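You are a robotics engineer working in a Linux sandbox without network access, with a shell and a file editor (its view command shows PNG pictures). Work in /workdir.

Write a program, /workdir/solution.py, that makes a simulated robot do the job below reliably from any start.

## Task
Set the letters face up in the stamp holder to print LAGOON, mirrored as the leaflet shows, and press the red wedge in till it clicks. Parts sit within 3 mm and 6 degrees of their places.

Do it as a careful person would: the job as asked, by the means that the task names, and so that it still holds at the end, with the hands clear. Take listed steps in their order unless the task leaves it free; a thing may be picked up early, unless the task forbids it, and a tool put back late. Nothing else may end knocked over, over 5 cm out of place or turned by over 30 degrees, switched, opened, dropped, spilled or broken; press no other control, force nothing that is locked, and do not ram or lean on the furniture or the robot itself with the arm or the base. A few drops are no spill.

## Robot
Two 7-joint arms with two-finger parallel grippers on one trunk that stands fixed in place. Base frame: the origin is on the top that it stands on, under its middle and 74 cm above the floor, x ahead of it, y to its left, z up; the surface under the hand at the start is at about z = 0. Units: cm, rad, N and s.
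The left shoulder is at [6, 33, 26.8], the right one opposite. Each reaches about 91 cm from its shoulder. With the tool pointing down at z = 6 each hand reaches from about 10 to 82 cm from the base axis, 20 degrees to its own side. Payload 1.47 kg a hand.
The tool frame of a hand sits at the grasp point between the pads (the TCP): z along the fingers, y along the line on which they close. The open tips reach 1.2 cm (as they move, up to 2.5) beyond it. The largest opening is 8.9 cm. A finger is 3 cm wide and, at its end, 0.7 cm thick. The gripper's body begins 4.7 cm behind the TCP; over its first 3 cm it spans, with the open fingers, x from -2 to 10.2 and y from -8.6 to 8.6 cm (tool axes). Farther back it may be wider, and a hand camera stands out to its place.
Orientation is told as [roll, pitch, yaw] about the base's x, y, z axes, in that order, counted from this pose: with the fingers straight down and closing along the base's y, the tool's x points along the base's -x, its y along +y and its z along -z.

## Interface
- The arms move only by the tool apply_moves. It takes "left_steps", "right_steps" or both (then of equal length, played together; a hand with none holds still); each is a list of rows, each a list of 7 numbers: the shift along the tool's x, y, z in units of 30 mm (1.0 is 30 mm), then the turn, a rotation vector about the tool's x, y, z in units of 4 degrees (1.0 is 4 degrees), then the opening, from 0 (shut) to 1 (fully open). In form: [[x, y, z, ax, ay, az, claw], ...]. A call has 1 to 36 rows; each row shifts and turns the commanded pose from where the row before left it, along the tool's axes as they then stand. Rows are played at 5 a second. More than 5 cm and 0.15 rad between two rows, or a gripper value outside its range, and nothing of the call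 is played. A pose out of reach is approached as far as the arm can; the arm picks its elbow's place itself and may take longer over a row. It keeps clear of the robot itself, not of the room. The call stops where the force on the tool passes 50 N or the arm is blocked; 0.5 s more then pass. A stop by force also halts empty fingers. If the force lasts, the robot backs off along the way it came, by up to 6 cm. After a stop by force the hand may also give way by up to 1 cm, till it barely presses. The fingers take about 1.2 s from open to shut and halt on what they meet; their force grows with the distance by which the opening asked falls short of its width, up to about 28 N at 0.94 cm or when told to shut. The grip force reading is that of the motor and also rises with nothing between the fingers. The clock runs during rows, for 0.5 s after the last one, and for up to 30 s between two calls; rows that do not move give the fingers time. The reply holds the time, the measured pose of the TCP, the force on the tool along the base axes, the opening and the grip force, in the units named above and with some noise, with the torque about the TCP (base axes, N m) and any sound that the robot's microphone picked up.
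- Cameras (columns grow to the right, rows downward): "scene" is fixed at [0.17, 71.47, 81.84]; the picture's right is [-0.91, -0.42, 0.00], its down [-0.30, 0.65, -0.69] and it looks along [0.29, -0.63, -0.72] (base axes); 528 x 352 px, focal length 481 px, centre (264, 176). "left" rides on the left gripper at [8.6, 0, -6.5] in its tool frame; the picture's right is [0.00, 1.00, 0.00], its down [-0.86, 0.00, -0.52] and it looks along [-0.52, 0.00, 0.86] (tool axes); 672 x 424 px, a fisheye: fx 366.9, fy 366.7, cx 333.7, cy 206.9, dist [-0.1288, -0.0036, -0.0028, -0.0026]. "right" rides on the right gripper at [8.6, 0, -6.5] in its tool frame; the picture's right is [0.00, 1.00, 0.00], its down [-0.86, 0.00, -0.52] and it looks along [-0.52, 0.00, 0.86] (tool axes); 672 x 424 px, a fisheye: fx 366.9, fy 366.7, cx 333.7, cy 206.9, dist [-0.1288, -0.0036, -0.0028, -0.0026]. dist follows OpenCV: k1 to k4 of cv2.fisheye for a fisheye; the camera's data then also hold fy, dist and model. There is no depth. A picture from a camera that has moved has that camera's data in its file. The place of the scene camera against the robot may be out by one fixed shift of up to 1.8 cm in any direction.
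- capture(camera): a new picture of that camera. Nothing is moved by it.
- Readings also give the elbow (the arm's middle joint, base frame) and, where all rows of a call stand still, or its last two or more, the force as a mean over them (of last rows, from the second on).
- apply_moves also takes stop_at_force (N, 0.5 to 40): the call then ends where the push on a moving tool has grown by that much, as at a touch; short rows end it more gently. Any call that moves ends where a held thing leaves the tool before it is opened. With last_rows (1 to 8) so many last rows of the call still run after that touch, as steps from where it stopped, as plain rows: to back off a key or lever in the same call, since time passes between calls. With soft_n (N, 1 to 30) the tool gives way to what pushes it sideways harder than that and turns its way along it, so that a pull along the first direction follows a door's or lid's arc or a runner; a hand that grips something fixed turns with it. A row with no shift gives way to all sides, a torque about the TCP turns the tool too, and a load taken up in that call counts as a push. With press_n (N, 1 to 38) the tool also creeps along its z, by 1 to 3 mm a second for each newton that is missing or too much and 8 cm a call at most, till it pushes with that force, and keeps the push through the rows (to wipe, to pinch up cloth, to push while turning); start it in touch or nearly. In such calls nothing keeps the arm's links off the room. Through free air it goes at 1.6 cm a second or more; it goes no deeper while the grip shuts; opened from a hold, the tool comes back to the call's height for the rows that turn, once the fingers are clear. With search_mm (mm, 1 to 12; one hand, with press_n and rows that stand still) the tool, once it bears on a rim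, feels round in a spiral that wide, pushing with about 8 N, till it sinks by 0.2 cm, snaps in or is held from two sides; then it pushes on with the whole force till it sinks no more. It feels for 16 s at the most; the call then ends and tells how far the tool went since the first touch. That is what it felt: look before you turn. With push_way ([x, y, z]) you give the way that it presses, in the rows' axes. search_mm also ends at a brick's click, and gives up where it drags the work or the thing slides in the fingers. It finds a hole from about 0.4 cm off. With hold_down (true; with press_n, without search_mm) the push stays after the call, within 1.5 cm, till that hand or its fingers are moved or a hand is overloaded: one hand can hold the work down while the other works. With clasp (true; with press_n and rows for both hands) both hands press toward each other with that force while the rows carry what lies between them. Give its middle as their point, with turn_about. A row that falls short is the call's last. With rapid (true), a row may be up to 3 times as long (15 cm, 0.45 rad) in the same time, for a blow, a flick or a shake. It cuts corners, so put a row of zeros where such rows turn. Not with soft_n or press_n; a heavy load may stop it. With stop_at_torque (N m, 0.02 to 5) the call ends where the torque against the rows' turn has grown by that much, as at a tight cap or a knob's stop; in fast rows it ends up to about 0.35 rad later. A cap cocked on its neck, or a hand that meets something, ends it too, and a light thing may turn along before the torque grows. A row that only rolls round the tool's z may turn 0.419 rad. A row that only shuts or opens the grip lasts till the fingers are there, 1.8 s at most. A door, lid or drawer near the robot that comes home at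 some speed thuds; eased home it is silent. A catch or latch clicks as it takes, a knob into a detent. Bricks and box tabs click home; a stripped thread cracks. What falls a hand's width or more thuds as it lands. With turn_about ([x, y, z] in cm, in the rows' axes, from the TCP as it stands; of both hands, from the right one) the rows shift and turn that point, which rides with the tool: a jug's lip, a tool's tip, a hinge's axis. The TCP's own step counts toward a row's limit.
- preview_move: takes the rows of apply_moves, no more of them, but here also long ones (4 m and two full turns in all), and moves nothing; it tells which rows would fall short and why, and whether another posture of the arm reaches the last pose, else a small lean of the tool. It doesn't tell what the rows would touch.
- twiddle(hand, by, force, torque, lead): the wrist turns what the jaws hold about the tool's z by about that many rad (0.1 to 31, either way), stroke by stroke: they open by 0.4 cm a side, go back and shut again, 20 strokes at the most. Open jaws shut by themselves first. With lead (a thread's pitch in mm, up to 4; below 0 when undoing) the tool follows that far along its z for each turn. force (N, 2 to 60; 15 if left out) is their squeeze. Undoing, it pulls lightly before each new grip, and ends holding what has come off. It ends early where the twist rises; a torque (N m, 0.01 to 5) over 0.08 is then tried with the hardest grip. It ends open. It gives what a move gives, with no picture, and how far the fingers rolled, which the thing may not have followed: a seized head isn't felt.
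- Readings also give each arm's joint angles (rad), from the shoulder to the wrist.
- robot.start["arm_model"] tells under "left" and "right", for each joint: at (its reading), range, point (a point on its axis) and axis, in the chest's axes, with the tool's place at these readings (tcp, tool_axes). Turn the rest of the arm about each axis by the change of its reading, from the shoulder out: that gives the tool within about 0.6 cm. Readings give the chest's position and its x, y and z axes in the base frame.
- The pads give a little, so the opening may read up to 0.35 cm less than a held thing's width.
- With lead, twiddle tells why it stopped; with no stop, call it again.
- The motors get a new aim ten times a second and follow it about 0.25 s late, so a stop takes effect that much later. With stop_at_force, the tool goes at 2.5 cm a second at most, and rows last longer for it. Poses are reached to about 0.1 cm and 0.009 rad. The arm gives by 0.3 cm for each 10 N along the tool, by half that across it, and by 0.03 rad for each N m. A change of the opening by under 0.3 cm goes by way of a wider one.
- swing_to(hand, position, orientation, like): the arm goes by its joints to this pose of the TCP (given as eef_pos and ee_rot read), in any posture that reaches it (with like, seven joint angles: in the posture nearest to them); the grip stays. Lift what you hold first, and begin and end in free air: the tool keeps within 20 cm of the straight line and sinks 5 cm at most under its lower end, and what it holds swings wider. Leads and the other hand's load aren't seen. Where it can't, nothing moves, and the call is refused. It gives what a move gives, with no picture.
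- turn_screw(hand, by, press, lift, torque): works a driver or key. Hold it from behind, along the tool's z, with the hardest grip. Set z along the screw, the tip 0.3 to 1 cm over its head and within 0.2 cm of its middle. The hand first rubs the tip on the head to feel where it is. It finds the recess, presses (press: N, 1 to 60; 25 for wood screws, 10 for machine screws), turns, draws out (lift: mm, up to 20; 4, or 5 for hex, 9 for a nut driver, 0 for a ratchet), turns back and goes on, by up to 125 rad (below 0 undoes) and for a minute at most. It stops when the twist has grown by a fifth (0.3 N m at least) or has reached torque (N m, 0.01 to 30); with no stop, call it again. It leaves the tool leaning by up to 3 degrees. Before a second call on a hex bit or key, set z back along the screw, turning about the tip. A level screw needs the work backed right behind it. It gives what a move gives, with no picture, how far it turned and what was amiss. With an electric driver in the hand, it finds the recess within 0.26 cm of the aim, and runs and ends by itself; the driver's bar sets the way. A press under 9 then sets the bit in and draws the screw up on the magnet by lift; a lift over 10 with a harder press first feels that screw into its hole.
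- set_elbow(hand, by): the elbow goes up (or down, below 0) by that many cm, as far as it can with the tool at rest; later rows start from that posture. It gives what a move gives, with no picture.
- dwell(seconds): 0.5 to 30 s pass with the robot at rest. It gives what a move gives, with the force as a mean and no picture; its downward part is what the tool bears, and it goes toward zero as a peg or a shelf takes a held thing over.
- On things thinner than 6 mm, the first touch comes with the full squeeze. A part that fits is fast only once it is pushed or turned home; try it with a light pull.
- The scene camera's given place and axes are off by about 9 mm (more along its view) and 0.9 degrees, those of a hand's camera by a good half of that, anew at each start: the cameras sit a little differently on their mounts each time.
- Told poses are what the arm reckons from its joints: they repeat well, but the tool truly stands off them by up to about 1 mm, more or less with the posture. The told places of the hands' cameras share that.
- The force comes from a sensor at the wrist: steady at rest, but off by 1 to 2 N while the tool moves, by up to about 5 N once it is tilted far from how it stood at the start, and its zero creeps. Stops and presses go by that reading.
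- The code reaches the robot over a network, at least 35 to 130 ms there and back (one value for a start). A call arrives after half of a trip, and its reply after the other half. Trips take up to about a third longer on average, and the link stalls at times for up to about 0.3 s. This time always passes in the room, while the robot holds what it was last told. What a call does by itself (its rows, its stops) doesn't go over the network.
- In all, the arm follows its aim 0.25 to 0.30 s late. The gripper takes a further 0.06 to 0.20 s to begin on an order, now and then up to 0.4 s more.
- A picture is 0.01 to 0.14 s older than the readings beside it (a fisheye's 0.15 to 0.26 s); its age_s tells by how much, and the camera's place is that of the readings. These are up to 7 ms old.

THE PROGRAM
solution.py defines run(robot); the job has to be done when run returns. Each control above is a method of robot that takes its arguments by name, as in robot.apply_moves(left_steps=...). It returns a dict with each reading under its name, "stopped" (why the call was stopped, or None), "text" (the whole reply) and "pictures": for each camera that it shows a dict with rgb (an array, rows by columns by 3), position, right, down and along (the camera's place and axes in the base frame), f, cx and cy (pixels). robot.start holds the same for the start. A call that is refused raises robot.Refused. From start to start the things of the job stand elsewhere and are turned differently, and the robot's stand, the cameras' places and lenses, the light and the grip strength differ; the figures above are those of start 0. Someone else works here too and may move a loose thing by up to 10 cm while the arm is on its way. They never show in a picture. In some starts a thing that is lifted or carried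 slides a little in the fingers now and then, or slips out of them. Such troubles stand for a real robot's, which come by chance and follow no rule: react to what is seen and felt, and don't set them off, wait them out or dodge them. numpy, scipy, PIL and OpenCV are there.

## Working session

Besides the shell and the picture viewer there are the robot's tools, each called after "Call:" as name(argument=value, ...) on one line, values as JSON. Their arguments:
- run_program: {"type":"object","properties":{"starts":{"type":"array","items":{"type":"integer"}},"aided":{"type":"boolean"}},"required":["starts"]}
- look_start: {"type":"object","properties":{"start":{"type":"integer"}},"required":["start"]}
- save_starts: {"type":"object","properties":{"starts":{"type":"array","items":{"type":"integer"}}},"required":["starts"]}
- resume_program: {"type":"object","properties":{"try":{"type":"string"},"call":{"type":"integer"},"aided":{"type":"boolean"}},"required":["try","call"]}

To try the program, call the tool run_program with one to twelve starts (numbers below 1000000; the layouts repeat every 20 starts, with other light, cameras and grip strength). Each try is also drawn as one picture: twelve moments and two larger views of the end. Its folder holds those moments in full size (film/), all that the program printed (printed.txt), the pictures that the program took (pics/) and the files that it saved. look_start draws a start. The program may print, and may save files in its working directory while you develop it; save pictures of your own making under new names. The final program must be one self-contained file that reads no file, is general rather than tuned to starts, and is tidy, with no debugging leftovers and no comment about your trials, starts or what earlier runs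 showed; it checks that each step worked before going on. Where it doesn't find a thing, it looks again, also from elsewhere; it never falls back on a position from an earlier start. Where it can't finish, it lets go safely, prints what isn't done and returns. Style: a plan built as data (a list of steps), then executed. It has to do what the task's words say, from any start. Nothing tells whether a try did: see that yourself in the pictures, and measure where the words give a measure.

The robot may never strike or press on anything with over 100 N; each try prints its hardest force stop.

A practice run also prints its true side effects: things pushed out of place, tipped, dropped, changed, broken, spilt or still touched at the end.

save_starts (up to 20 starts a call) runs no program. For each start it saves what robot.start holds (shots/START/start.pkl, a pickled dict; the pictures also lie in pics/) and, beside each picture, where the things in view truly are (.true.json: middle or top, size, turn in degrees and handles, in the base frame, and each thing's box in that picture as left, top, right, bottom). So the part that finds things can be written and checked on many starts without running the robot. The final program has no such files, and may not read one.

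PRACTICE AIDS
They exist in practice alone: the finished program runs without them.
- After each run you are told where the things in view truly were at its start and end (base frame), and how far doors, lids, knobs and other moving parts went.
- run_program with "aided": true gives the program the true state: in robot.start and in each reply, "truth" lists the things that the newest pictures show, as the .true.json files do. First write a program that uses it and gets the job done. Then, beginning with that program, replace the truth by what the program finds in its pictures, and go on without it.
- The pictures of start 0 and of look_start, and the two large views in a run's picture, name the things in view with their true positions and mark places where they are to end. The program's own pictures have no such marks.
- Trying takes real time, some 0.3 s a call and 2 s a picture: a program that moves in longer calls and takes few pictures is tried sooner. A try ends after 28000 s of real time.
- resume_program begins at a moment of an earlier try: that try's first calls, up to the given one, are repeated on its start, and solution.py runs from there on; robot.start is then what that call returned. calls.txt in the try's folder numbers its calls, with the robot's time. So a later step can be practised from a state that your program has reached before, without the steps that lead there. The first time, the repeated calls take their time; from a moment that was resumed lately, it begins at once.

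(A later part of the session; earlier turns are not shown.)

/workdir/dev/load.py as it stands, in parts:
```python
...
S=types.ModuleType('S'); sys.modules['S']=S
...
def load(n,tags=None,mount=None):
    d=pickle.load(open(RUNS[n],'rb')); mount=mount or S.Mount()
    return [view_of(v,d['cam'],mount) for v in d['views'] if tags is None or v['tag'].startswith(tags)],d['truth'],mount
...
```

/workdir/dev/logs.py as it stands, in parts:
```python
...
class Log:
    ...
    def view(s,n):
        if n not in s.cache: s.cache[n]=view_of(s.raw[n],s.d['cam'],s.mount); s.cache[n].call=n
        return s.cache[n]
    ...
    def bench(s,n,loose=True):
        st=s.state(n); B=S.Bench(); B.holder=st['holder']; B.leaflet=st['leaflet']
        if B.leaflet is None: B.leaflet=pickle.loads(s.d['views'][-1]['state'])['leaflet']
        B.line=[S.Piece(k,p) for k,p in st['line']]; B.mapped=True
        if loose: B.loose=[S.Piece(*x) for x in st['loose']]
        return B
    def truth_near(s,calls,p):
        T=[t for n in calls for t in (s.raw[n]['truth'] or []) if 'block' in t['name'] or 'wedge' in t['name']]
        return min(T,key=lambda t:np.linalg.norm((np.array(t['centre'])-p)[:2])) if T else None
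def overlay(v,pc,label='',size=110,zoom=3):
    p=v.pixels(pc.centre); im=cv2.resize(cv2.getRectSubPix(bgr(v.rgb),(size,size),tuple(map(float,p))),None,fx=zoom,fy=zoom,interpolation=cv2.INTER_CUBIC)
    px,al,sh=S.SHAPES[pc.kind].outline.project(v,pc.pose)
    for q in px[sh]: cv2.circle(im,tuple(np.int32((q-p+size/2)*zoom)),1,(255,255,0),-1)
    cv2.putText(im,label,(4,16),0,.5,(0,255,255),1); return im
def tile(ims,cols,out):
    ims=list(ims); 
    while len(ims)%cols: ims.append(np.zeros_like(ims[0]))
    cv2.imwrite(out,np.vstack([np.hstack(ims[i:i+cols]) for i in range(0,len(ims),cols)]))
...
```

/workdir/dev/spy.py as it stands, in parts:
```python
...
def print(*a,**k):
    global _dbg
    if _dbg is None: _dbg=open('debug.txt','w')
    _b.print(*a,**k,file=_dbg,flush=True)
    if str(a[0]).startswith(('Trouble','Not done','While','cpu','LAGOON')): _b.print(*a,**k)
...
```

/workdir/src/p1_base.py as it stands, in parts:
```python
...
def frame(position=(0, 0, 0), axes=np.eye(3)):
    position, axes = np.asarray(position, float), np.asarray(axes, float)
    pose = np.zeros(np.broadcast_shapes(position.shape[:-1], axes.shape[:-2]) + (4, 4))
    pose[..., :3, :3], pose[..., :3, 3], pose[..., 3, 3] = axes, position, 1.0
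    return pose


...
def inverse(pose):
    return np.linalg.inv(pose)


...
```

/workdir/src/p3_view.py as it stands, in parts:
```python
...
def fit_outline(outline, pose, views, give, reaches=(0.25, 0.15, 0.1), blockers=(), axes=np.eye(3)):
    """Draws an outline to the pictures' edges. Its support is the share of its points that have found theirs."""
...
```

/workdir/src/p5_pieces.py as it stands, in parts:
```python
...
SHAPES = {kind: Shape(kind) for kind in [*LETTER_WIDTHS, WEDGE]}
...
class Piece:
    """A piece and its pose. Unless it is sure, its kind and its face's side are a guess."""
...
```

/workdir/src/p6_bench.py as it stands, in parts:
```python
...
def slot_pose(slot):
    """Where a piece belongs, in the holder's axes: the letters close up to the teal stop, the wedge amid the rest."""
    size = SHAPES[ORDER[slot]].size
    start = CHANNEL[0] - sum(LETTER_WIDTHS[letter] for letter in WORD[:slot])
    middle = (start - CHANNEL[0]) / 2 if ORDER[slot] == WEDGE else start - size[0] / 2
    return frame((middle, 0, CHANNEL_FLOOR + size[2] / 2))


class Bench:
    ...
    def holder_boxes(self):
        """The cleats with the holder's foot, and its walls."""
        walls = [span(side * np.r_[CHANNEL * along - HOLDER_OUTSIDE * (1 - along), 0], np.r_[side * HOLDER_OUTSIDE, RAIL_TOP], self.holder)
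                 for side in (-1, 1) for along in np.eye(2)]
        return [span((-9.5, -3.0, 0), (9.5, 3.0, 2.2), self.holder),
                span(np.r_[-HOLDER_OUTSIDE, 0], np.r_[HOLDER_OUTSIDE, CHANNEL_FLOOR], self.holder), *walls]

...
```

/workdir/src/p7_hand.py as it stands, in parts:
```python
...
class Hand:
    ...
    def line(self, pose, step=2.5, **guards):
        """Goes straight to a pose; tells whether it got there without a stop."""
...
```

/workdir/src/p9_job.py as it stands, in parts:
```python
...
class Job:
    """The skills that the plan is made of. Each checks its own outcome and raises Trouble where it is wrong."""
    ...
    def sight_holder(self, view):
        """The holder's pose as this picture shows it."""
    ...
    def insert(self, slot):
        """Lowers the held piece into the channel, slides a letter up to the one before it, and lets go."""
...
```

View /workdir/m.png

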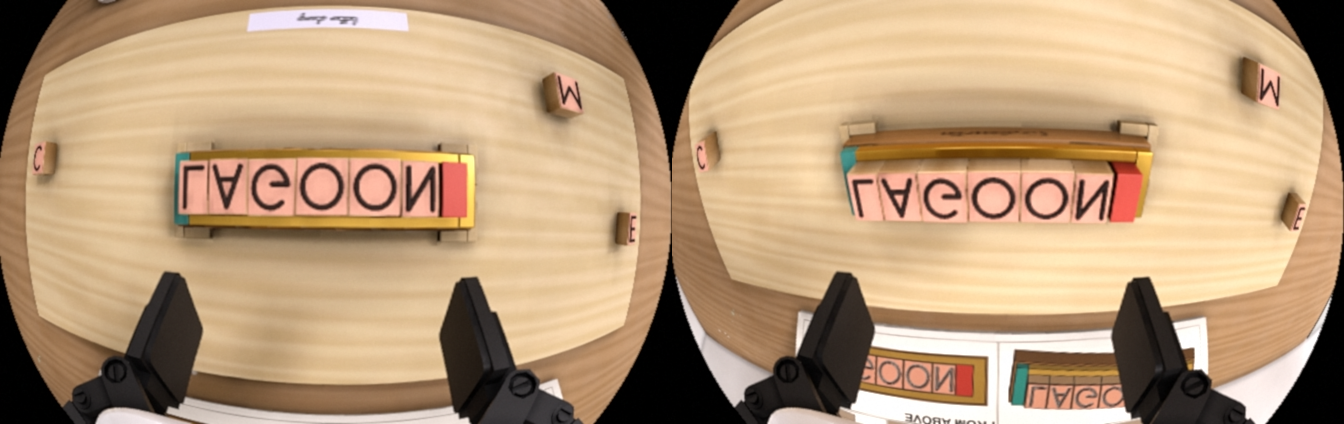

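```bash
cd /workdir && cat src/p3_view.py; cat > /tmp/a.py <<'E'
import sys; sys.path.insert(0,'/workdir/dev')
from logs import *
L=Log('runs/021_start8')
ims=[]
for n in (403,406):
    v=L.view(n); B=L.bench(n)
    J=S.Job.__new__(S.Job); J.bench=B; J.held=None
    H=J.sight_holder(v); place=H@S.slot_pose(6)
    others=[p.box for p in B.line[:6]]+B.holder_boxes()
    fit=S.fit_outline(S.SHAPES['wedge'].outline,place,[v],S.LEVEL,blockers=others)
    print(fit.support,(S.inverse(place)@fit.pose)[:3,3])
    ims.append(overlay(v,S.Piece('wedge',fit.pose),size=100,zoom=6))
tile(ims,2,'m.png')
E
python3 /tmp/a.py
```

```text
# ------------------------------------------------------------------ pictures

class Mount:
    """How a hand camera truly sits, as a correction to its told pose, and the cast of its colours."""

    def __init__(self):
        self.change = np.zeros(6)
        self.cast = np.zeros(2)


def told_pose(picture):
    axes = np.array([picture["right"], picture["down"], picture["along"]], float).T
    return frame(picture["position"], Rotation.from_matrix(axes).as_matrix())


class View:
    """One picture of a hand camera, with the poses of the tool and of the camera as the arm reckons them."""

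    def __init__(self, picture, mount, tool, told, gap):
        self.rgb = np.asarray(picture["rgb"], np.float32)
        self.focal = np.array([picture["f"], picture.get("fy", picture["f"])], float)
        self.middle = np.array([picture["cx"], picture["cy"]], float)
        self.bend = np.array(picture.get("dist", (0, 0, 0, 0)), float)
        self.mount, self.tool, self.told, self.gap = mount, tool, told, gap
        self.smooth = cv2.GaussianBlur(self.rgb, (0, 0), 0.7)
        self.align()

    def align(self):
        """Takes up the mount's latest corrections and marks the pixels that show the room and not the hand."""
        self.pose = nudged(self.told, self.mount.change)
        self.eye = self.pose[:3, 3]
        self.tones = tones(self.smooth) - np.float32([0, *self.mount.cast])
        rows, cols = np.indices(self.rgb.shape[:2])
        free = (np.hypot(cols - self.middle[0], rows - self.middle[1]) < 0.875 * self.focal[0]).astype(np.uint8)
        lattice = grid(*[np.linspace(-0.5, 0.5, 4)] * 3)
        for part in finger_boxes(self.gap, self.tool) + [span((-2.2, -5, -4.6), (2.2, 5, -6), self.tool)]:
            outline = self.pixels(carry(part.pose, lattice * (part.size + 0.12)))
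            cv2.fillConvexPoly(free, cv2.convexHull(outline.astype(np.int32)), 0)
        free[:3], free[-3:], free[:, :3], free[:, -3:] = 0, 0, 0, 0
        self.free = free

    def pixels(self, points, pose=None):
        pose = self.pose if pose is None else pose
        local = (np.asarray(points, float) - pose[:3, 3]) @ pose[:3, :3]
        aside = np.hypot(local[..., 0], local[..., 1]) + 1e-9
        angle = np.arctan2(aside, local[..., 2])
        square = np.minimum(angle, 1.2) ** 2
        bent = angle * np.polyval([*self.bend[::-1], 1.0], square)
        return local[..., :2] * (bent / aside)[..., None] * self.focal + self.middle

    def read(self, image, pixels):
        """An image's values at any array of pixel positions."""
        shape, count = pixels.shape[:-1], int(np.prod(pixels.shape[:-1]))
        sheet = np.zeros((count // 1024 + 1, 1024, 2), np.float32)
        sheet.reshape(-1, 2)[:count] = pixels.reshape(-1, 2)
        values = cv2.remap(image, sheet, None, cv2.INTER_LINEAR)
        return values.reshape((-1,) + image.shape[2:])[:count].reshape(shape + image.shape[2:])

    def tones_at(self, points):
        return self.read(self.tones, self.pixels(points))

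    def shows(self, points, blockers=()):
        points = np.asarray(points, float)
        seen = self.read(self.free, self.pixels(points)) > 0
        for box in blockers:
            seen &= ~box.hides(self.eye, points)
        return seen

    def scale(self, point):
        """Pixels for each cm at a point."""
        offset = point - self.eye
        distance = np.linalg.norm(offset, axis=-1)
        angle = np.arccos(np.clip(offset @ self.pose[:3, 2] / distance, -1, 1))
        return self.focal[0] / distance * np.maximum(1 + 2 * self.bend[0] * angle ** 2, 0.3)


def tones(rgb):
    """Colours as logarithms: lightness, red over green, green over blue. Shade changes only the first."""
    mix = np.float32([[0.4, 1, 0], [0.45, -1, 1], [0.15, 0, -1]])
    return np.log(np.asarray(rgb, np.float32) + 8) @ mix


def sheet_points(pose, half_x, half_y, step):
    """A raster over a pose's x-y plane: columns run along x and rows along y."""
    xs, ys = (np.arange(-round(half / step), round(half / step) + 1) * step for half in (half_x, half_y))
    return pose[:3, 3] + xs[None, :, None] * pose[:3, 0] + ys[:, None, None] * pose[:3, 1]


def match_sheet(view, image, pattern, step, centre, reach, yaws):
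    """Where near a point a level pattern lies: (likeness, pose)."""
    half = (np.array(pattern.shape[1::-1]) - 1) / 2 * step
    best = (-1.0, None)
    for yaw in yaws:
        sheet = flat(centre[0], centre[1], yaw, centre[2])
        picture = view.read(image, view.pixels(sheet_points(sheet, *(half + round(reach / step) * step), step)))
        likeness = cv2.matchTemplate(picture, pattern, cv2.TM_CCOEFF_NORMED)
        _, top, _, place = cv2.minMaxLoc(likeness)
        if top > best[0]:
            best = (top, sheet @ frame((*(np.array(place) - round(reach / step)) * step, 0)))
    return best


# ------------------------------------------------------------------ fitting outlines to pictures

class Outline:
    """Points along a thing's edges. A line is (start, end, ways): it shows to an eye on the side of either way."""

    def __init__(self, edges, strokes=(), step=0.35):
        rows = []
        for is_stroke, (start, end, ways) in [(0, edge) for edge in edges] + [(1, stroke) for stroke in strokes]:
            start, end = np.array(start, float), np.array(end, float)
            count = max(1, round(np.linalg.norm(end - start) / step))
            rows += [[*start + (end - start) * (i + 0.5) / count, *unit(end - start), *unit(np.array(ways[0], float)),
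                      *unit(np.array(ways[-1], float)), is_stroke] for i in range(count)]
        self.points, self.along, self.way, self.other_way, stroke = np.split(np.array(rows), [3, 6, 9, 12], 1)
        self.stroke = stroke[:, 0] > 0

    def project(self, view, pose, blockers=()):
        """For one pose or many: the points' pixels, their edges' directions in the picture, and which of them show."""
        points, axes = carry(pose, self.points), np.swapaxes(pose[..., :3, :3], -1, -2)
        pixels = view.pixels(points)
        along = unit(view.pixels(points + 0.01 * self.along @ axes) - pixels)
        sight = unit(view.eye - points) @ pose[..., :3, :3]
        facing = np.maximum(np.sum(sight * self.way, -1), np.sum(sight * self.other_way, -1)) > 0.12
        shown = facing & (np.abs(np.sum(sight * self.along, -1)) < 0.95) & (view.read(view.free, pixels) > 0)
        for box in blockers:
            shown &= ~box.hides(view.eye, points)
        return pixels, along, shown


@dataclass
class Trace:
    """The edges that one picture shows near an outline."""
    view: View
    points: np.ndarray
    pixels: np.ndarray
    across: np.ndarray
    expected: int

    def misses(self, pose, camera=None, slip=0.0):
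        return np.sum((self.view.pixels(carry(pose, self.points), camera) + slip - self.pixels) * self.across, -1)


def trace(view, outline, pose, reach, blockers=(), slip=0.0):
    """Seeks each point's edge, or the middle of its dark stroke, within so many pixels across it."""
    pixels, along, shown = outline.project(view, pose, blockers)
    pixels, along, stroke = pixels[shown] + slip, along[shown], outline.stroke[shown]
    across = along[:, ::-1] * [1, -1]
    flank = int(np.clip(round(2 * 0.2 * view.scale(pose[:3, 3])), 3, 16))
    count = int(2 * reach) + 1
    offsets = np.arange(-count - flank, count + flank + 1) / 2
    spots = pixels[:, None] + offsets[:, None] * across[:, None]
    profile = np.mean([view.read(view.smooth, spots + run * along[:, None]) for run in (-2, -1, 0, 1, 2)], 0)

    def at(shift):
        return profile[:, flank + shift:flank + shift + 2 * count + 1]

    step = (at(2) - at(-2)) / (profile.mean(1, keepdims=True) + 8)
    step = np.sqrt(step.mean(-1) ** 2 + 6 * step.var(-1))
    dip = ((at(flank) + at(-flank)) / 2 - (at(-1) + at(0) + at(1)) / 3).mean(-1) / (profile.mean((1, 2))[:, None] + 8)
    strength = np.where(stroke[:, None], dip, step)
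    before, here, after = strength[:, :-2], strength[:, 1:-1], strength[:, 2:]
    offsets = offsets[flank + 1:-flank - 1]
    worth = np.where((here >= before) & (here > after), np.clip(here, 0, 0.3) * np.exp(-(offsets / reach) ** 2), 0)
    pick = np.arange(len(worth)), worth.argmax(1)
    fine = 0.25 * (before - after)[pick] / np.minimum((before - 2 * here + after)[pick], -1e-9)
    pixels = pixels + (offsets[pick[1]] + np.clip(fine, -0.3, 0.3))[:, None] * across
    found = (worth[pick] > 0) & (here[pick] > 0.045) & (view.read(view.free, pixels) > 0)
    return Trace(view, outline.points[shown][found], pixels[found], across[found], int(shown.sum()))


def adjust(misses, sigmas, change, rounds=3):
    """Robust least squares: the change that best nulls the misses (pixels), given how large its parts may be."""
    for _ in range(rounds):
        now = misses(change)
        if not len(now):
            break
        slope = np.stack([(misses(change + 1e-4 * part) - now) / 1e-4 for part in np.eye(len(sigmas))], 1)
        weight = 1 / (1 + (now / max(0.6, 1.5 * np.median(np.abs(now)))) ** 2)
        change = change - np.linalg.solve(slope.T @ (slope * weight[:, None]) + np.diag(sigmas ** -2),
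                                          slope.T @ (weight * now) + change / sigmas ** 2)
    return change


def moved(pose, change, axes=np.eye(3)):
    """A pose shifted and turned about its own origin by six numbers told in the given axes."""
    change = np.asarray(change, float)
    return frame(pose[:3, 3] + change[..., :3] @ axes.T, turn(change[..., 3:6] @ axes.T) @ pose[:3, :3])


LEVEL = np.array([2.0, 2.0, 0.004, 0.001, 0.001, 1.0])
LOOSE = np.array([1.0, 1.0, 1.0, 0.3, 0.3, 0.3])


@dataclass
class Fit:
    pose: np.ndarray
    support: float
    slips: np.ndarray


def fit_outline(outline, pose, views, give, reaches=(0.25, 0.15, 0.1), blockers=(), axes=np.eye(3)):
    """Draws an outline to the pictures' edges. Its support is the share of its points that have found theirs."""
    scales = [view.scale(pose[:3, 3]) for view in views]
    sigmas = np.r_[give, np.repeat(scales, 2) * 0.02]
    change = np.zeros(len(sigmas))

    def misses(trial):
        placed = moved(pose, trial, axes)
        return np.concatenate([t.misses(placed, slip=slip) for t, slip in zip(traces, trial[6:].reshape(-1, 2))])

    for reach in reaches:
        traces = [trace(view, outline, moved(pose, change, axes), max(2.0, reach * scale), blockers, slip)
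                  for view, scale, slip in zip(views, scales, change[6:].reshape(-1, 2))]
        change = adjust(misses, sigmas, change, 2)
    support = np.sum(1 / (1 + (misses(change) / 1.2) ** 4)) / max(sum(t.expected for t in traces), 12)
    return Fit(moved(pose, change, axes), float(support), change[6:].reshape(-1, 2))

0.43791190575429034 [0.017 0.032 0.   ]
0.9792228731187835 [-0.094 -0.002  0.   ]
```

View /workdir/m.png

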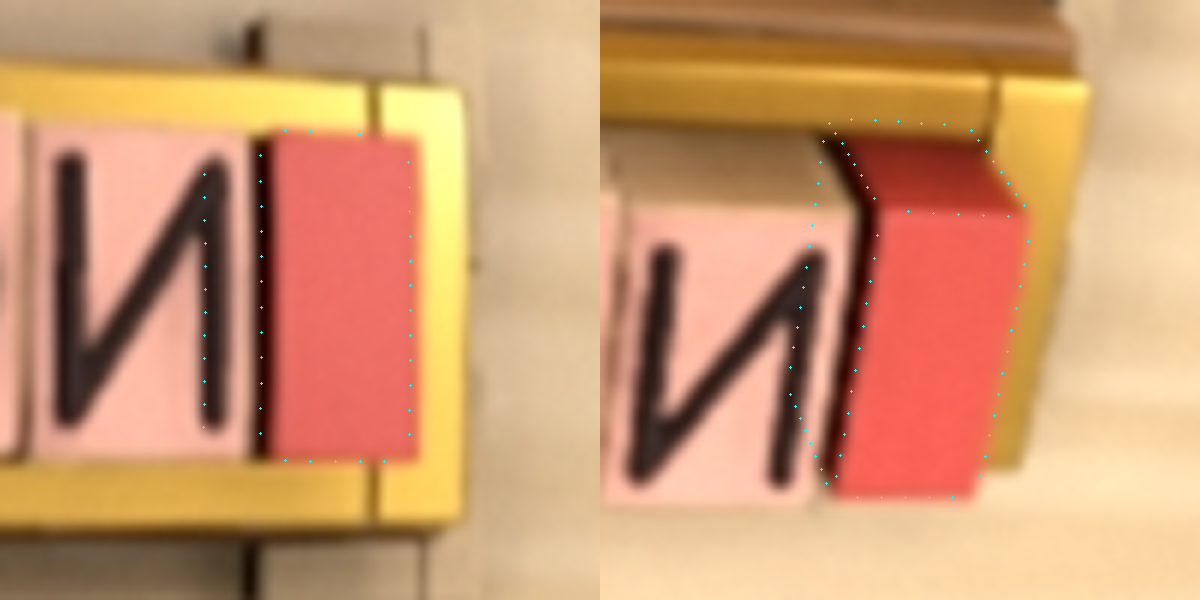

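```bash
cd /workdir && for f in runs/01[89]_start* runs/02*_start*; do echo == $f; grep -n "heard" $f/debug.txt | cut -c1-220; done; python3 - <<'E'
import pickle
d=pickle.load(open('runs/019_start3/log.pkl','rb'))
for c in d['calls'][-32:]:
    r=c[4]; 
    if c[1]=='capture': print(c[0],'capture',[(t['centre'],t['tilt']) for t in r.get('truth',[]) if 'wedge' in t['name']]); continue
    print(c[0],c[1],c[2].get('stop_at_force'),r.get('right_eef_pos'),r.get('right_wrist_force'), r.get('right_finger_gap'), (r.get('stopped') or '')[:40],[l for l in r['text'].splitlines() if 'heard' in l])
E
```

```text
== runs/018_start10
== runs/018_start14
251:   [416] t567 apply_moves stopped in row 15 (right hand): the force on the tool change ['heard: snap'] pos [26.73, 0.7, 6.88] F [0.2, 3.3, -0.4] gap 2.8 
== runs/019_start10
152:   [247] t344 apply_moves stopped in row 13 (right hand): the force on the tool change ['heard: snap'] pos [36.86, -14.5, 6.83] F [-0.2, 0.6, 0.2] gap 2.79 
== runs/019_start3
166:   [279] t418 apply_moves stopped in row 14 (right hand): the force on the tool change ['heard: snap'] pos [31.82, -14.52, 6.98] F [0.7, 1.0, 0.0] gap 2.79 
168:   [280] t420 apply_moves  ['heard: pop'] pos [31.81, -14.67, 6.95] F [0.7, -0.4, -0.5] gap 3.87 
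173:   [287] t433 apply_moves stopped in row 17 (right hand): the force on the tool change ['heard: snap'] pos [31.73, -14.95, 7.85] F [0.9, 0.6, 0.6] gap 0.0 
== runs/020_start0
121:   [422] t625 apply_moves stopped in row 14 (right hand): the force on the tool change ['heard: snap'] pos [26.78, 5.49, 6.82] F [0.2, 0.7, 0.9] gap 2.8 
== runs/020_start1
152:   [500] t747 apply_moves stopped in row 13 (right hand): the force on the tool change ['heard: snap'] pos [31.86, 5.65, 6.88] F [0.1, 0.3, 0.4] gap 2.82 
== runs/020_start2
139:   [405] t571 apply_moves stopped in row 14 (right hand): the force on the tool change ['heard: snap'] pos [31.78, -9.4, 6.83] F [0.3, 1.0, 0.2] gap 2.81 
== runs/020_start4
78:   [214] t307 apply_moves stopped in row 13 (right hand): the force on the tool change ['heard: snap'] pos [26.8, 0.51, 6.86] F [-0.1, -0.1, 0.4] gap 2.79 
== runs/020_start5
102:   [341] t498 apply_moves stopped in row 13 (right hand): the force on the tool change ['heard: snap'] pos [36.82, -4.53, 6.89] F [0.0, 0.9, 0.2] gap 2.81 
== runs/020_start6
== runs/021_start6
113:   [438] t647 apply_moves stopped in row 13 (right hand): the force on the tool change ['heard: snap'] pos [31.81, -4.42, 6.88] F [-0.8, -0.7, 1.1] gap 2.81 
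== runs/021_start7
115:   [454] t665 apply_moves stopped in row 14 (right hand): the force on the tool change ['heard: snap'] pos [36.81, -4.57, 6.82] F [0.1, 0.1, -1.0] gap 2.79 
== runs/021_start8
102:   [388] t548 apply_moves stopped in row 14 (right hand): the force on the tool change ['heard: snap'] pos [31.75, -4.55, 6.86] F [0.0, 0.1, 0.6] gap 2.81 
== runs/021_start9
111:   [433] t626 apply_moves stopped in row 14 (right hand): the force on the tool change ['heard: snap'] pos [26.88, 0.64, 6.86] F [0.2, 0.9, 0.9] gap 2.79 
263 swing_to None [31.85, -17.94, 12.31] [0.6, -0.4, 0.1] 8.88  []
264 dwell None [31.85, -17.96, 12.3] [0.7, -0.6, -0.2] 8.88  []
265 capture [([43.6, 6.2, 2.3], 0)]
266 apply_moves None [31.85, -17.96, 12.3] [0.6, -0.4, -0.1] 3.93  []
267 swing_to None [42.74, 5.92, 10.0] [0.6, -0.4, 0.0] 3.93  []
268 dwell None [42.75, 5.89, 9.98] [0.9, -0.5, -0.1] 3.93  []
269 capture [([43.6, 6.2, 2.3], 0)]
270 apply_moves None [42.73, 5.87, 7.95] [0.9, -0.3, -0.1] 3.93  []
271 apply_moves 6 [42.77, 5.89, 4.91] [0.6, -0.3, -0.5] 3.93  []
272 apply_moves None [42.78, 5.9, 4.94] [0.6, -0.1, 0.0] 2.79  []
273 apply_moves None [42.75, 5.89, 9.97] [0.9, -0.3, -0.4] 2.79  []
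274 swing_to None [31.71, -14.43, 10.67] [1.0, -0.4, -0.2] 2.79  []
275 dwell None [31.73, -14.42, 10.68] [1.0, -0.3, -0.7] 2.79  []
276 capture [([31.8, -15.2, 8.0], 0)]
277 apply_moves None [31.8, -14.64, 9.75] [1.0, -0.2, 0.0] 2.79  []
278 apply_moves 5 [31.87, -14.66, 8.12] [1.0, -0.2, -0.1] 2.79  []
279 apply_moves 5 [31.82, -14.52, 6.98] [0.7, 1.0, 0.0] 2.79 stopped in row 14 (right hand): the forc ['heard: snap']
280 apply_moves None [31.81, -14.67, 6.95] [0.7, -0.4, -0.5] 3.87  ['heard: pop']
281 apply_moves None [31.83, -14.64, 11.98] [1.2, 0.1, 0.2] 3.87  []
282 dwell None [31.85, -14.65, 11.99] [0.9, -0.5, -0.1] 3.87  []
283 capture [([31.9, -15.5, 4.3], 0)]
284 apply_moves None [31.85, -14.65, 11.98] [0.7, -0.5, 0.0] 0.0  []
285 swing_to None [31.72, -14.97, 12.84] [0.7, -0.1, -0.4] 0.0  []
286 apply_moves 6 [31.73, -15.01, 8.82] [0.7, 0.3, -0.3] 0.0  []
287 apply_moves 5 [31.73, -14.95, 7.85] [0.9, 0.6, 0.6] 0.0 stopped in row 17 (right hand): the forc ['heard: snap']
288 apply_moves None [31.67, -15.03, 8.25] [0.5, -0.2, -0.4] 0.0  []
289 apply_moves None [31.63, -15.03, 12.74] [0.8, 0.0, -0.2] 0.0  []
290 apply_moves None [31.63, -15.04, 12.78] [0.9, 0.1, -0.2] 8.84  []
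291 swing_to None [27.5, -19.46, 12.31] [0.5, 0.2, 0.0] 8.84  []
292 dwell None [27.5, -19.47, 12.29] [0.6, 0.1, 0.1] 8.84  []
293 capture [([31.9, -15.3, 4.3], 0)]
294 swing_to None [32.05, -40.96, 33.02] [0.4, 0.1, 0.3] 8.84  []
```

```bash
cd /workdir && sed -n 1,40p runs/021_start7/debug.txt | cut -c1-150; cat > /tmp/a.py <<'E'
import sys; sys.path.insert(0,'/workdir/dev')
from logs import *
L=Log('runs/021_start7')
for r in L.reads:
    if r[0]=='read_block': print(r[1],r[2] if len(r[2])<3 else len(r[2]),r[3],r[4] and r[4][0],r[5])
r=[r for r in L.reads if r[0]=='read_block'][0]
ims=[]
for n in r[1]:
    v=L.view(n); ims.append(overlay(v,S.Piece('G',S.frame(r[2][0])),str(n),size=160,zoom=2))
tile(ims,5,'m.png')
print(L.truth_near(r[1],r[2][0]))
E
python3 /tmp/a.py
```

```text
Done: move the left hand aside
Done: find the holder
   [39] enter O [ 48.23 -22.8    2.38] tilt0 yaw-175 at None sup 0.78
   [39] enter M [29.27  5.39  2.38] tilt0 yaw-90 at None sup 0.89
   [39] enter A [ 29.35 -31.94   2.38] tilt0 yaw-120 at None sup 0.81
   [39] enter None at None sup 0.53
   [39] enter O [45.34 13.12  2.38] tilt0 yaw-120 at None sup 0.82
   [39] enter C [ 33.76 -37.03   2.38] tilt0 yaw-90 at None sup 0.77
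   [39] enter N [ 29.58 -26.17   2.38] tilt0 yaw-51 at None sup 0.69
   [39] enter L [33.54  0.37  2.38] tilt0 yaw-54 at None sup 0.90
   [39] enter None at None sup 0.90
   [39] enter E [39.29 13.89  2.38] tilt0 yaw-90 at None sup 0.90
   [58] enter wedge [ 52.28 -16.74   0.7 ] tilt90 yaw104 at [ 52.26 -16.74   1.9 ] sup 0.62
   [76] enter None at [37.14 22.22  1.9 ] sup 0.15
   [92] enter None at None sup 0.33
Trouble at 'find the pieces': not in sight: G
   [116] enter C [ 33.78 -37.     2.38] tilt0 yaw-90 at None sup 0.79
   [116] enter O [ 48.19 -22.8    2.38] tilt0 yaw-175 at None sup 0.80
   [116] enter M [29.36  5.41  2.38] tilt0 yaw-90 at None sup 0.84
   [116] enter None at None sup 0.79
   [116] enter None at None sup 0.41
   [116] enter E [39.34 13.91  2.38] tilt0 yaw-90 at None sup 0.79
   [116] enter A [ 29.31 -31.97   2.38] tilt0 yaw-120 at None sup 0.81
   [116] enter L [33.66  0.3   2.38] tilt0 yaw-54 at None sup 0.77
   [116] enter N [ 29.56 -26.16   2.38] tilt0 yaw-49 at None sup 0.79
   [116] enter None at None sup 0.79
   [119] enter O [45.22 13.13  2.37] tilt0 yaw-120 at [45.42 12.99  1.9 ] sup 0.82
   [138] enter wedge [ 52.3  -16.73   0.7 ] tilt90 yaw74 at [ 52.27 -16.99   1.9 ] sup 0.62
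   [157] enter G [43.27 25.71  1.4 ] tilt90 yaw-19 at [43.13 25.74  1.9 ] sup 0.73
Done: find the pieces
   [161] again True L [33.57  0.33  2.37] tilt0 yaw-53 sup 0.81 true l blo [33.6, 0.4, 2.4] tilt0 yaw-54.0
   [165] t252 picked True gap 2.79 w 2.8 hold 0.0
   [169] held L shift [-0.01  0.    0.  ] turn [-0.01  0.02  0.01] sup 0.80 first 0.80 true l blo [36.8, -18.4, 8.2] tilt0 yaw-90.0 [ 36.81 -18.4    8
   [169] holder [-0.09 -0.02] 0.05 deg sup 0.96
   [172] t262 apply_moves stopped in row 14 (right hand): the force on the tool change [] pos [36.79, -17.67, 6.86] F [0.4, -0.2, 0.7] gap 2.79 
   [174] t265 apply_moves stopped in row 9 (right hand): the force on the tool changed [] pos [36.79, -17.99, 6.95] F [0.4, 1.0, -0.1] gap 2.79 
   [178] slot 0 (array([-0.  ,  0.02]), np.float64(0.2)) sup 0.94 0.82
Done: set the L (piece 1)
   [182] again True A [ 29.39 -31.89   2.38] tilt0 yaw-121 sup 0.94 true a blo [29.4, -31.9, 2.4] tilt0 yaw-120.0
   [186] t278 picked True gap 2.79 w 2.8 hold 0.0
[42, 46, 50, 54, 58] [array([ 52.264, -16.736,   1.9  ])] ['wedge'] wedge 58
[62, 66, 70, 73, 76] [array([37.144, 22.218,  1.9  ])] ['A', 'G', 'L', 'N', 'O'] None 76
[79, 82, 85, 89, 92] 54 ['G'] None 92
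[122, 126, 130, 134, 138] [array([ 52.265, -16.986,   1.9  ])] ['wedge'] wedge 138
[143, 147, 151, 154, 157] [array([43.133, 25.736,  1.9  ])] ['A', 'G', 'L', 'N', 'O'] G 157
[220, 224, 228, 231, 234] [array([36.694,  5.966,  2.6  ])] ['A', 'G', 'L', 'N', 'O'] G 234
[385, 389, 393, 397, 401] [array([ 44.774, -20.009,   1.9  ])] ['wedge'] wedge 401
[423, 427, 431, 435, 439] [array([ 44.762, -16.009,   2.3  ])] ['wedge'] wedge 439
{'name': 'red locking wedge', 'centre': [52.3, -16.7, 0.7], 'size': [1.4, 2.8, 2.2], 'yaw': 175.0, 'tilt': 90, 'foot_top_z': [0.0, 1.4]}
```

View /workdir/m.png

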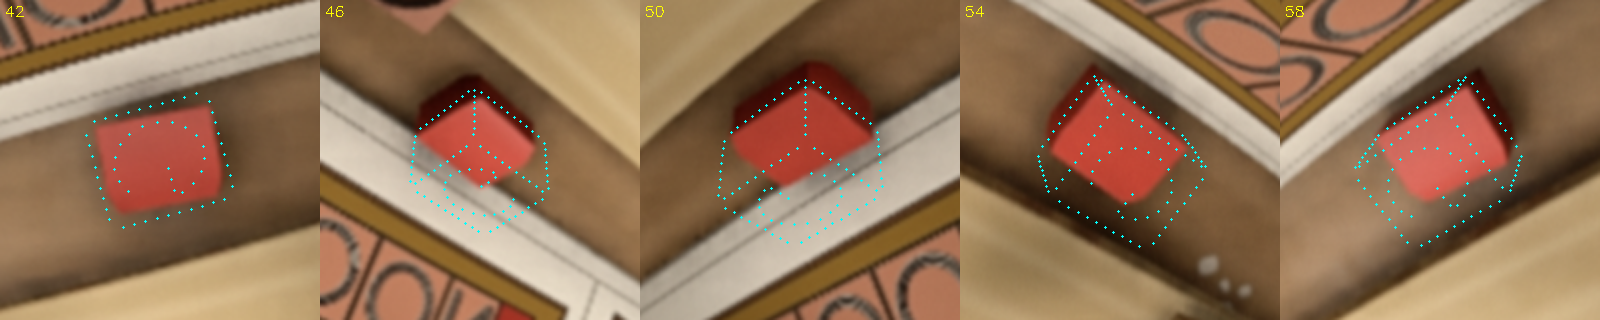

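```bash
cd /workdir && cat dev/t27.py; python3 dev/t27.py runs/021_start7 0 45
```

```text
from logs import *
from S import *
L=Log(sys.argv[1]); lo,hi=int(sys.argv[2]),int(sys.argv[3])
for name,calls,place,_,res,n in L.reads:
    if name=='odd_places' and lo<=n<=hi:
        B=L.bench(calls[-1]); V=[L.view(c) for c in calls]
        print(n,calls,[(p[:2].round(1).tolist(),round(float(m),2)) for p,m in odd_places(V,B.holder,B.known())])
        print({(t['name'][7],*t['centre'],t['tilt']) for v in V for t in v.truth if 'block' in t['name'] or 'wedge' in t['name']})
        tile([cv2.resize(bgr(v.rgb),None,fx=.66,fy=.66,interpolation=cv2.INTER_AREA) for v in V],3,'m.png'); break
39 [24, 27, 30, 33, 36, 39] [([48.3, -22.7], 0.92), ([29.2, 5.2], 0.91), ([29.3, -32.1], 0.88), ([52.3, -16.7], 0.88), ([45.4, 13.0], 0.86), ([33.8, -37.0], 0.86), ([29.5, -26.3], 0.86), ([33.5, 0.2], 0.83), ([37.1, 22.2], 0.81), ([39.2, 13.7], 0.75), ([56.3, -30.0], 0.29), ([66.8, -30.7], 0.18), ([61.1, -30.5], 0.17), ([13.5, -27.6], 0.16), ([10.8, -38.1], 0.16)]
{('o', 48.2, -22.7, 2.4, 0), ('m', 29.3, 5.5, 2.4, 0), ('e', 39.3, 14.0, 2.4, 0), ('k', 52.3, -16.7, 0.7, 90), ('l', 33.6, 0.4, 2.4, 0), ('g', 37.1, 22.3, 1.4, 90), ('o', 45.3, 13.2, 2.4, 0), ('c', 33.8, -37.0, 2.4, 0), ('n', 29.6, -26.1, 2.4, 0), ('a', 29.4, -31.9, 2.4, 0)}
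```

View /workdir/m.png

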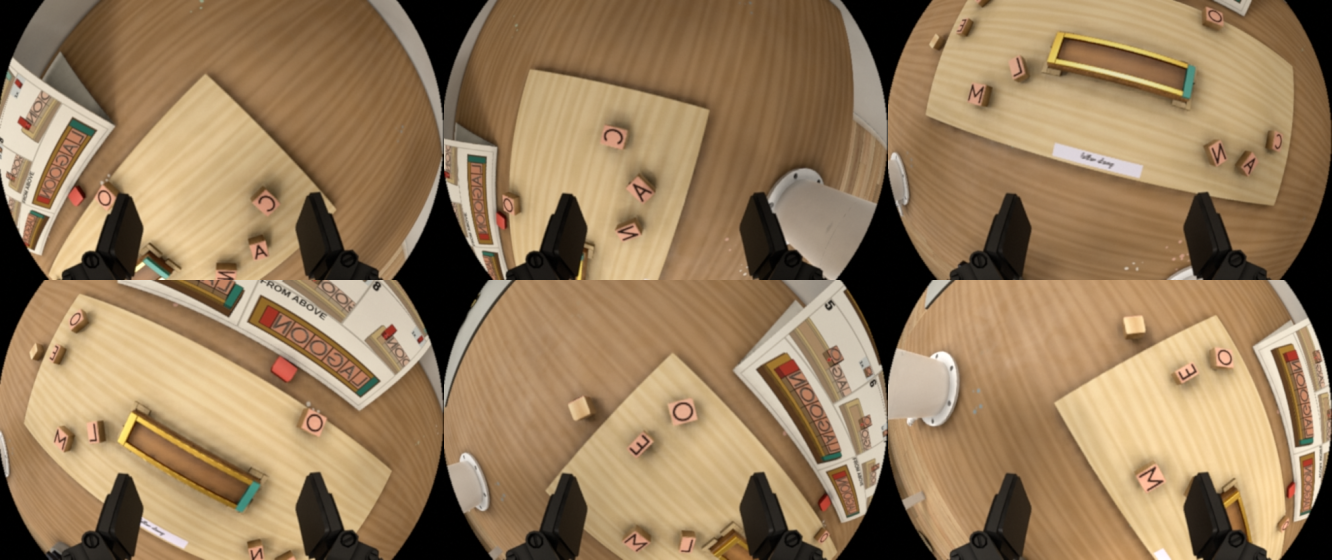

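```bash
cd /workdir && python3 - <<'E'
import pickle
d=pickle.load(open('runs/021_start7/log.pkl','rb'))
for c in d['calls']:
    if 56<=c[0]<=77:
        r=c[4]
        print(c[0],c[1],r.get('right_eef_pos'),r.get('stopped'),[t['centre'] for t in r.get('truth',[]) if 'g block' in t['name']] if c[1]=='capture' else '')
E
cat src/p8_grasp.py
```

```text
56 swing_to [47.54, -19.48, 9.44] None 
57 dwell [47.58, -19.45, 9.48] None 
58 capture None None [[37.1, 22.3, 1.4]]
59 swing_to [42.61, -19.44, 18.53] None 
60 swing_to [33.17, 19.83, 7.92] None 
61 dwell [33.21, 19.8, 7.91] None 
62 capture None None [[37.1, 22.3, 1.4]]
63 swing_to [32.76, 24.09, 14.96] None 
64 swing_to [32.79, 24.05, 9.93] None 
65 dwell [32.76, 24.05, 9.94] None 
66 capture None None [[37.1, 22.3, 1.4]]
67 swing_to [36.53, 23.06, 14.42] None 
68 swing_to [36.55, 23.01, 9.47] None 
69 dwell [36.55, 22.98, 9.42] None 
70 capture None None [[43.3, 25.9, 1.4]]
71 swing_to [37.96, 22.81, 9.42] None 
72 dwell [37.96, 22.81, 9.42] None 
73 capture None None [[43.3, 25.9, 1.4]]
74 swing_to [37.73, 21.42, 9.44] None 
75 dwell [37.73, 21.44, 9.41] None 
76 capture None None [[43.3, 25.9, 1.4]]
77 swing_to [36.58, -7.37, 13.03] None 


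# ------------------------------------------------------------------ planning grasps

HOVER = 5.0
SPARE_GAP = 1.1
TIGHT = (0.2, 0.7)
STEEPEST_LEAN = np.radians(66)
RESTS = [(0, Z), (1, X), (1, -X), (1, Y), (1, -Y), (2, -Z)]


@dataclass(eq=False)
class Grasp:
    """The tool's pose in a piece's axes, the width between the pads, and the area in cm2 that a pad covers."""
    tool: np.ndarray
    width: float
    hold: float = 0.0


def hover_over(tools):
    """The poses from which the open fingers come down to these."""
    closing = tools[..., :3, 1]
    return frame(HOVER * unit(Z - closing * closing[..., 2:])) @ tools


def workable(hand, tools, width, boxes, load=None):
    """For each tool pose: its hover's posture, and whether the arm can come down to it with room for open fingers."""
    tools, gap = np.reshape(tools, (-1, 4, 4)), width + SPARE_GAP
    (low, low_ok), (high, high_ok) = hand.chain.solve(tools), hand.chain.solve(hover_over(tools))
    usable = low_ok & high_ok & (np.abs(high - low).max(1) < 0.8) & hand.may_try(hover_over(tools))
    for share, opening in ((0, width), (0, gap), (0.25, gap), (0.6, gap)):
        if usable.any():
            usable[usable] = hand.slack((low + share * (high - low))[usable], boxes, opening, None, TIGHT) > 0
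    if usable.any():
        usable[usable] = hand.slack(high[usable], boxes, gap, load) > -0.6
    return high, usable


def setting_grasps(piece):
    """From above across the letter's depth, the pads set off so that they stay clear of the piece before it."""
    width, depth, height = piece.size
    return [Grasp(frame((width / 2 - 1.55, 0, 1.15 - height / 2 + tip_reach(depth)), tool_axes(yaw)), depth) for yaw in (0, np.pi)]


def plan_setting(hand, bench, piece):
    """The piece's pose, turned round where it looks the same so, with a grasp by which it can be set; or None."""
    if not (piece.upright and piece.sure):
        return None
    options = [(piece.pose @ flip, grasp) for flip in same_looks(piece.kind) for grasp in setting_grasps(piece)]
    q, usable = workable(hand, [pose @ grasp.tool for pose, grasp in options], piece.size[1], bench.obstacles(piece))
    if not usable.any():
        return None
    return options[np.where(usable, hand.travel_cost(q) - hand.slack(q, bench.leaflet_boxes()).clip(0, 3), np.inf).argmin()]


@lru_cache
def grasp_families(kind):
    """For each way of closing on a piece and of coming at it: (width, tool poses at many offsets, their holds)."""
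    size, families = SHAPES[kind].size, []
    offsets = grid(np.arange(-0.9, 1, 0.3), [0], np.arange(-0.75, 0.7, 0.15))
    for closing, degrees in itertools.product((X, -X, Y, -Y, Z, -Z), range(0, 360, 15)):
        width, approach = size @ np.abs(closing), turn(np.radians(degrees) * closing) @ np.roll(closing, 1)
        axes = np.c_[np.cross(closing, approach), closing, approach]
        side = grid(*[np.linspace(-0.45, 0.45, 10) * length for length in size * (1 - np.abs(closing))]) @ axes
        side = np.unique(side.round(4), axis=0) - offsets[:, None]
        covered = (np.abs(side[..., 0]) < 1.4) & (side[..., 2] < -0.1) & (side[..., 2] > -2.2)
        tools = frame((offsets - tip_reach(width) * Z) @ axes.T, axes)
        families.append((width, tools, covered.mean(1) * size.prod() / width))
    return families


def hand_room(tools, width, boxes):
    """The room that the hand alone has at these poses, over the tight margins."""
    rooms = [room_to_boxes(place_balls(tools, balls), boxes) - margin
             for gap in (width, width + SPARE_GAP) for balls, margin in zip(hand_balls(gap), TIGHT)]
    return np.min(rooms, 0)


def rest_pose(piece, up):
    """The piece on a floor at z = 0 with one of its own directions up."""
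    return frame(piece.size @ np.abs(up) / 2 * Z, next(axes for axes in CUBE_TURNS if axes[2] @ up > 0.9))


def moving_grasps(hand, bench, piece, tips):
    """(grasp, rest pose) pairs by which a piece can be taken up and laid down with so many tips to go, best first."""
    boxes, pairs = bench.obstacles(piece), []
    near = [box for box in boxes if box.distance(piece.centre) < 16]
    for width, tools, holds in grasp_families(piece.kind):
        if (piece.pose @ tools[0])[2, 2] > -np.cos(STEEPEST_LEAN):
            continue
        rests = [rest_pose(piece, up) for count, up in RESTS if count == tips]
        rests = [rest for rest in rests if (rest @ tools[0])[2, 2] < -np.cos(STEEPEST_LEAN) and abs((rest @ tools[0])[2, 1]) < 0.1]
        if not rests:
            continue
        room = hand_room(piece.pose @ tools, width, near)
        for rest in rests:
            both = np.minimum(room, hand_room(rest @ tools, width, [TABLE]))
            worth = np.where((both > 0) & (holds > 0.3), holds.clip(0, 2.5) + 3 * both.clip(0, 0.3), 0)
            best = worth.argmax()
            steepness = -(piece.pose @ tools[best])[2, 2] - (rest @ tools[best])[2, 2]
            if worth[best] > 0:
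                pairs.append((worth[best] + 2 * steepness, Grasp(tools[best], width, holds[best]), rest))
    for _, grasp, rest in sorted(pairs, key=lambda pair: -pair[0]):
        if workable(hand, piece.pose @ grasp.tool, grasp.width, boxes)[1][0]:
            yield grasp, rest


def resting_places(hand, bench, piece, grasp, rest):
    """Poses on the board at which a piece in this grasp can be laid down, the handiest first."""
    spots, boxes = bench.free_spots(piece), bench.obstacles(piece)
    reach = np.linalg.norm((spots - hand.chain.shoulder)[:, :2], axis=1)
    spots = spots[np.argsort(np.linalg.norm(spots - piece.centre, axis=1) + 2 * np.maximum(np.abs(reach - 42) - 10, 0))]
    for some in np.array_split(spots, max(1, len(spots) // 12)):
        poses = np.array([flat(x, y, yaw, z) @ rest for x, y, z in some for yaw in ALL_YAWS[::2]]).reshape(-1, 4, 4)
        if len(poses):
            q, usable = workable(hand, poses @ grasp.tool, grasp.width, boxes, Box(inverse(grasp.tool), piece.size))
            yield from poses[usable][np.argsort(hand.travel_cost(q[usable]))][:6]


def is_handy(hand, bench, piece, pose):
    """Whether a piece, once at this pose, could be set or else tipped on towards standing upright."""
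    before, moved_piece = bench.loose, Piece(piece.kind, pose)
    bench.loose = [other for other in before if other is not piece]
    if moved_piece.tips_to_go:
        handy = next(moving_grasps(hand, bench, moved_piece, moved_piece.tips_to_go - 1), None)
    else:
        handy = plan_setting(hand, bench, moved_piece)
    bench.loose = before
    return handy is not None


def plan_moving(hand, bench, piece):
    """A grasp and a free place that bring a piece as near as one move can to being ready for setting; or None."""
    for tips in range(min(piece.tips_to_go + 2, 3)):
        for grasp, rest in itertools.islice(moving_grasps(hand, bench, piece, tips), 4):
            for pose in itertools.islice(resting_places(hand, bench, piece, grasp, rest), 12):
                if is_handy(hand, bench, piece, pose):
                    return grasp, pose
    return None
```

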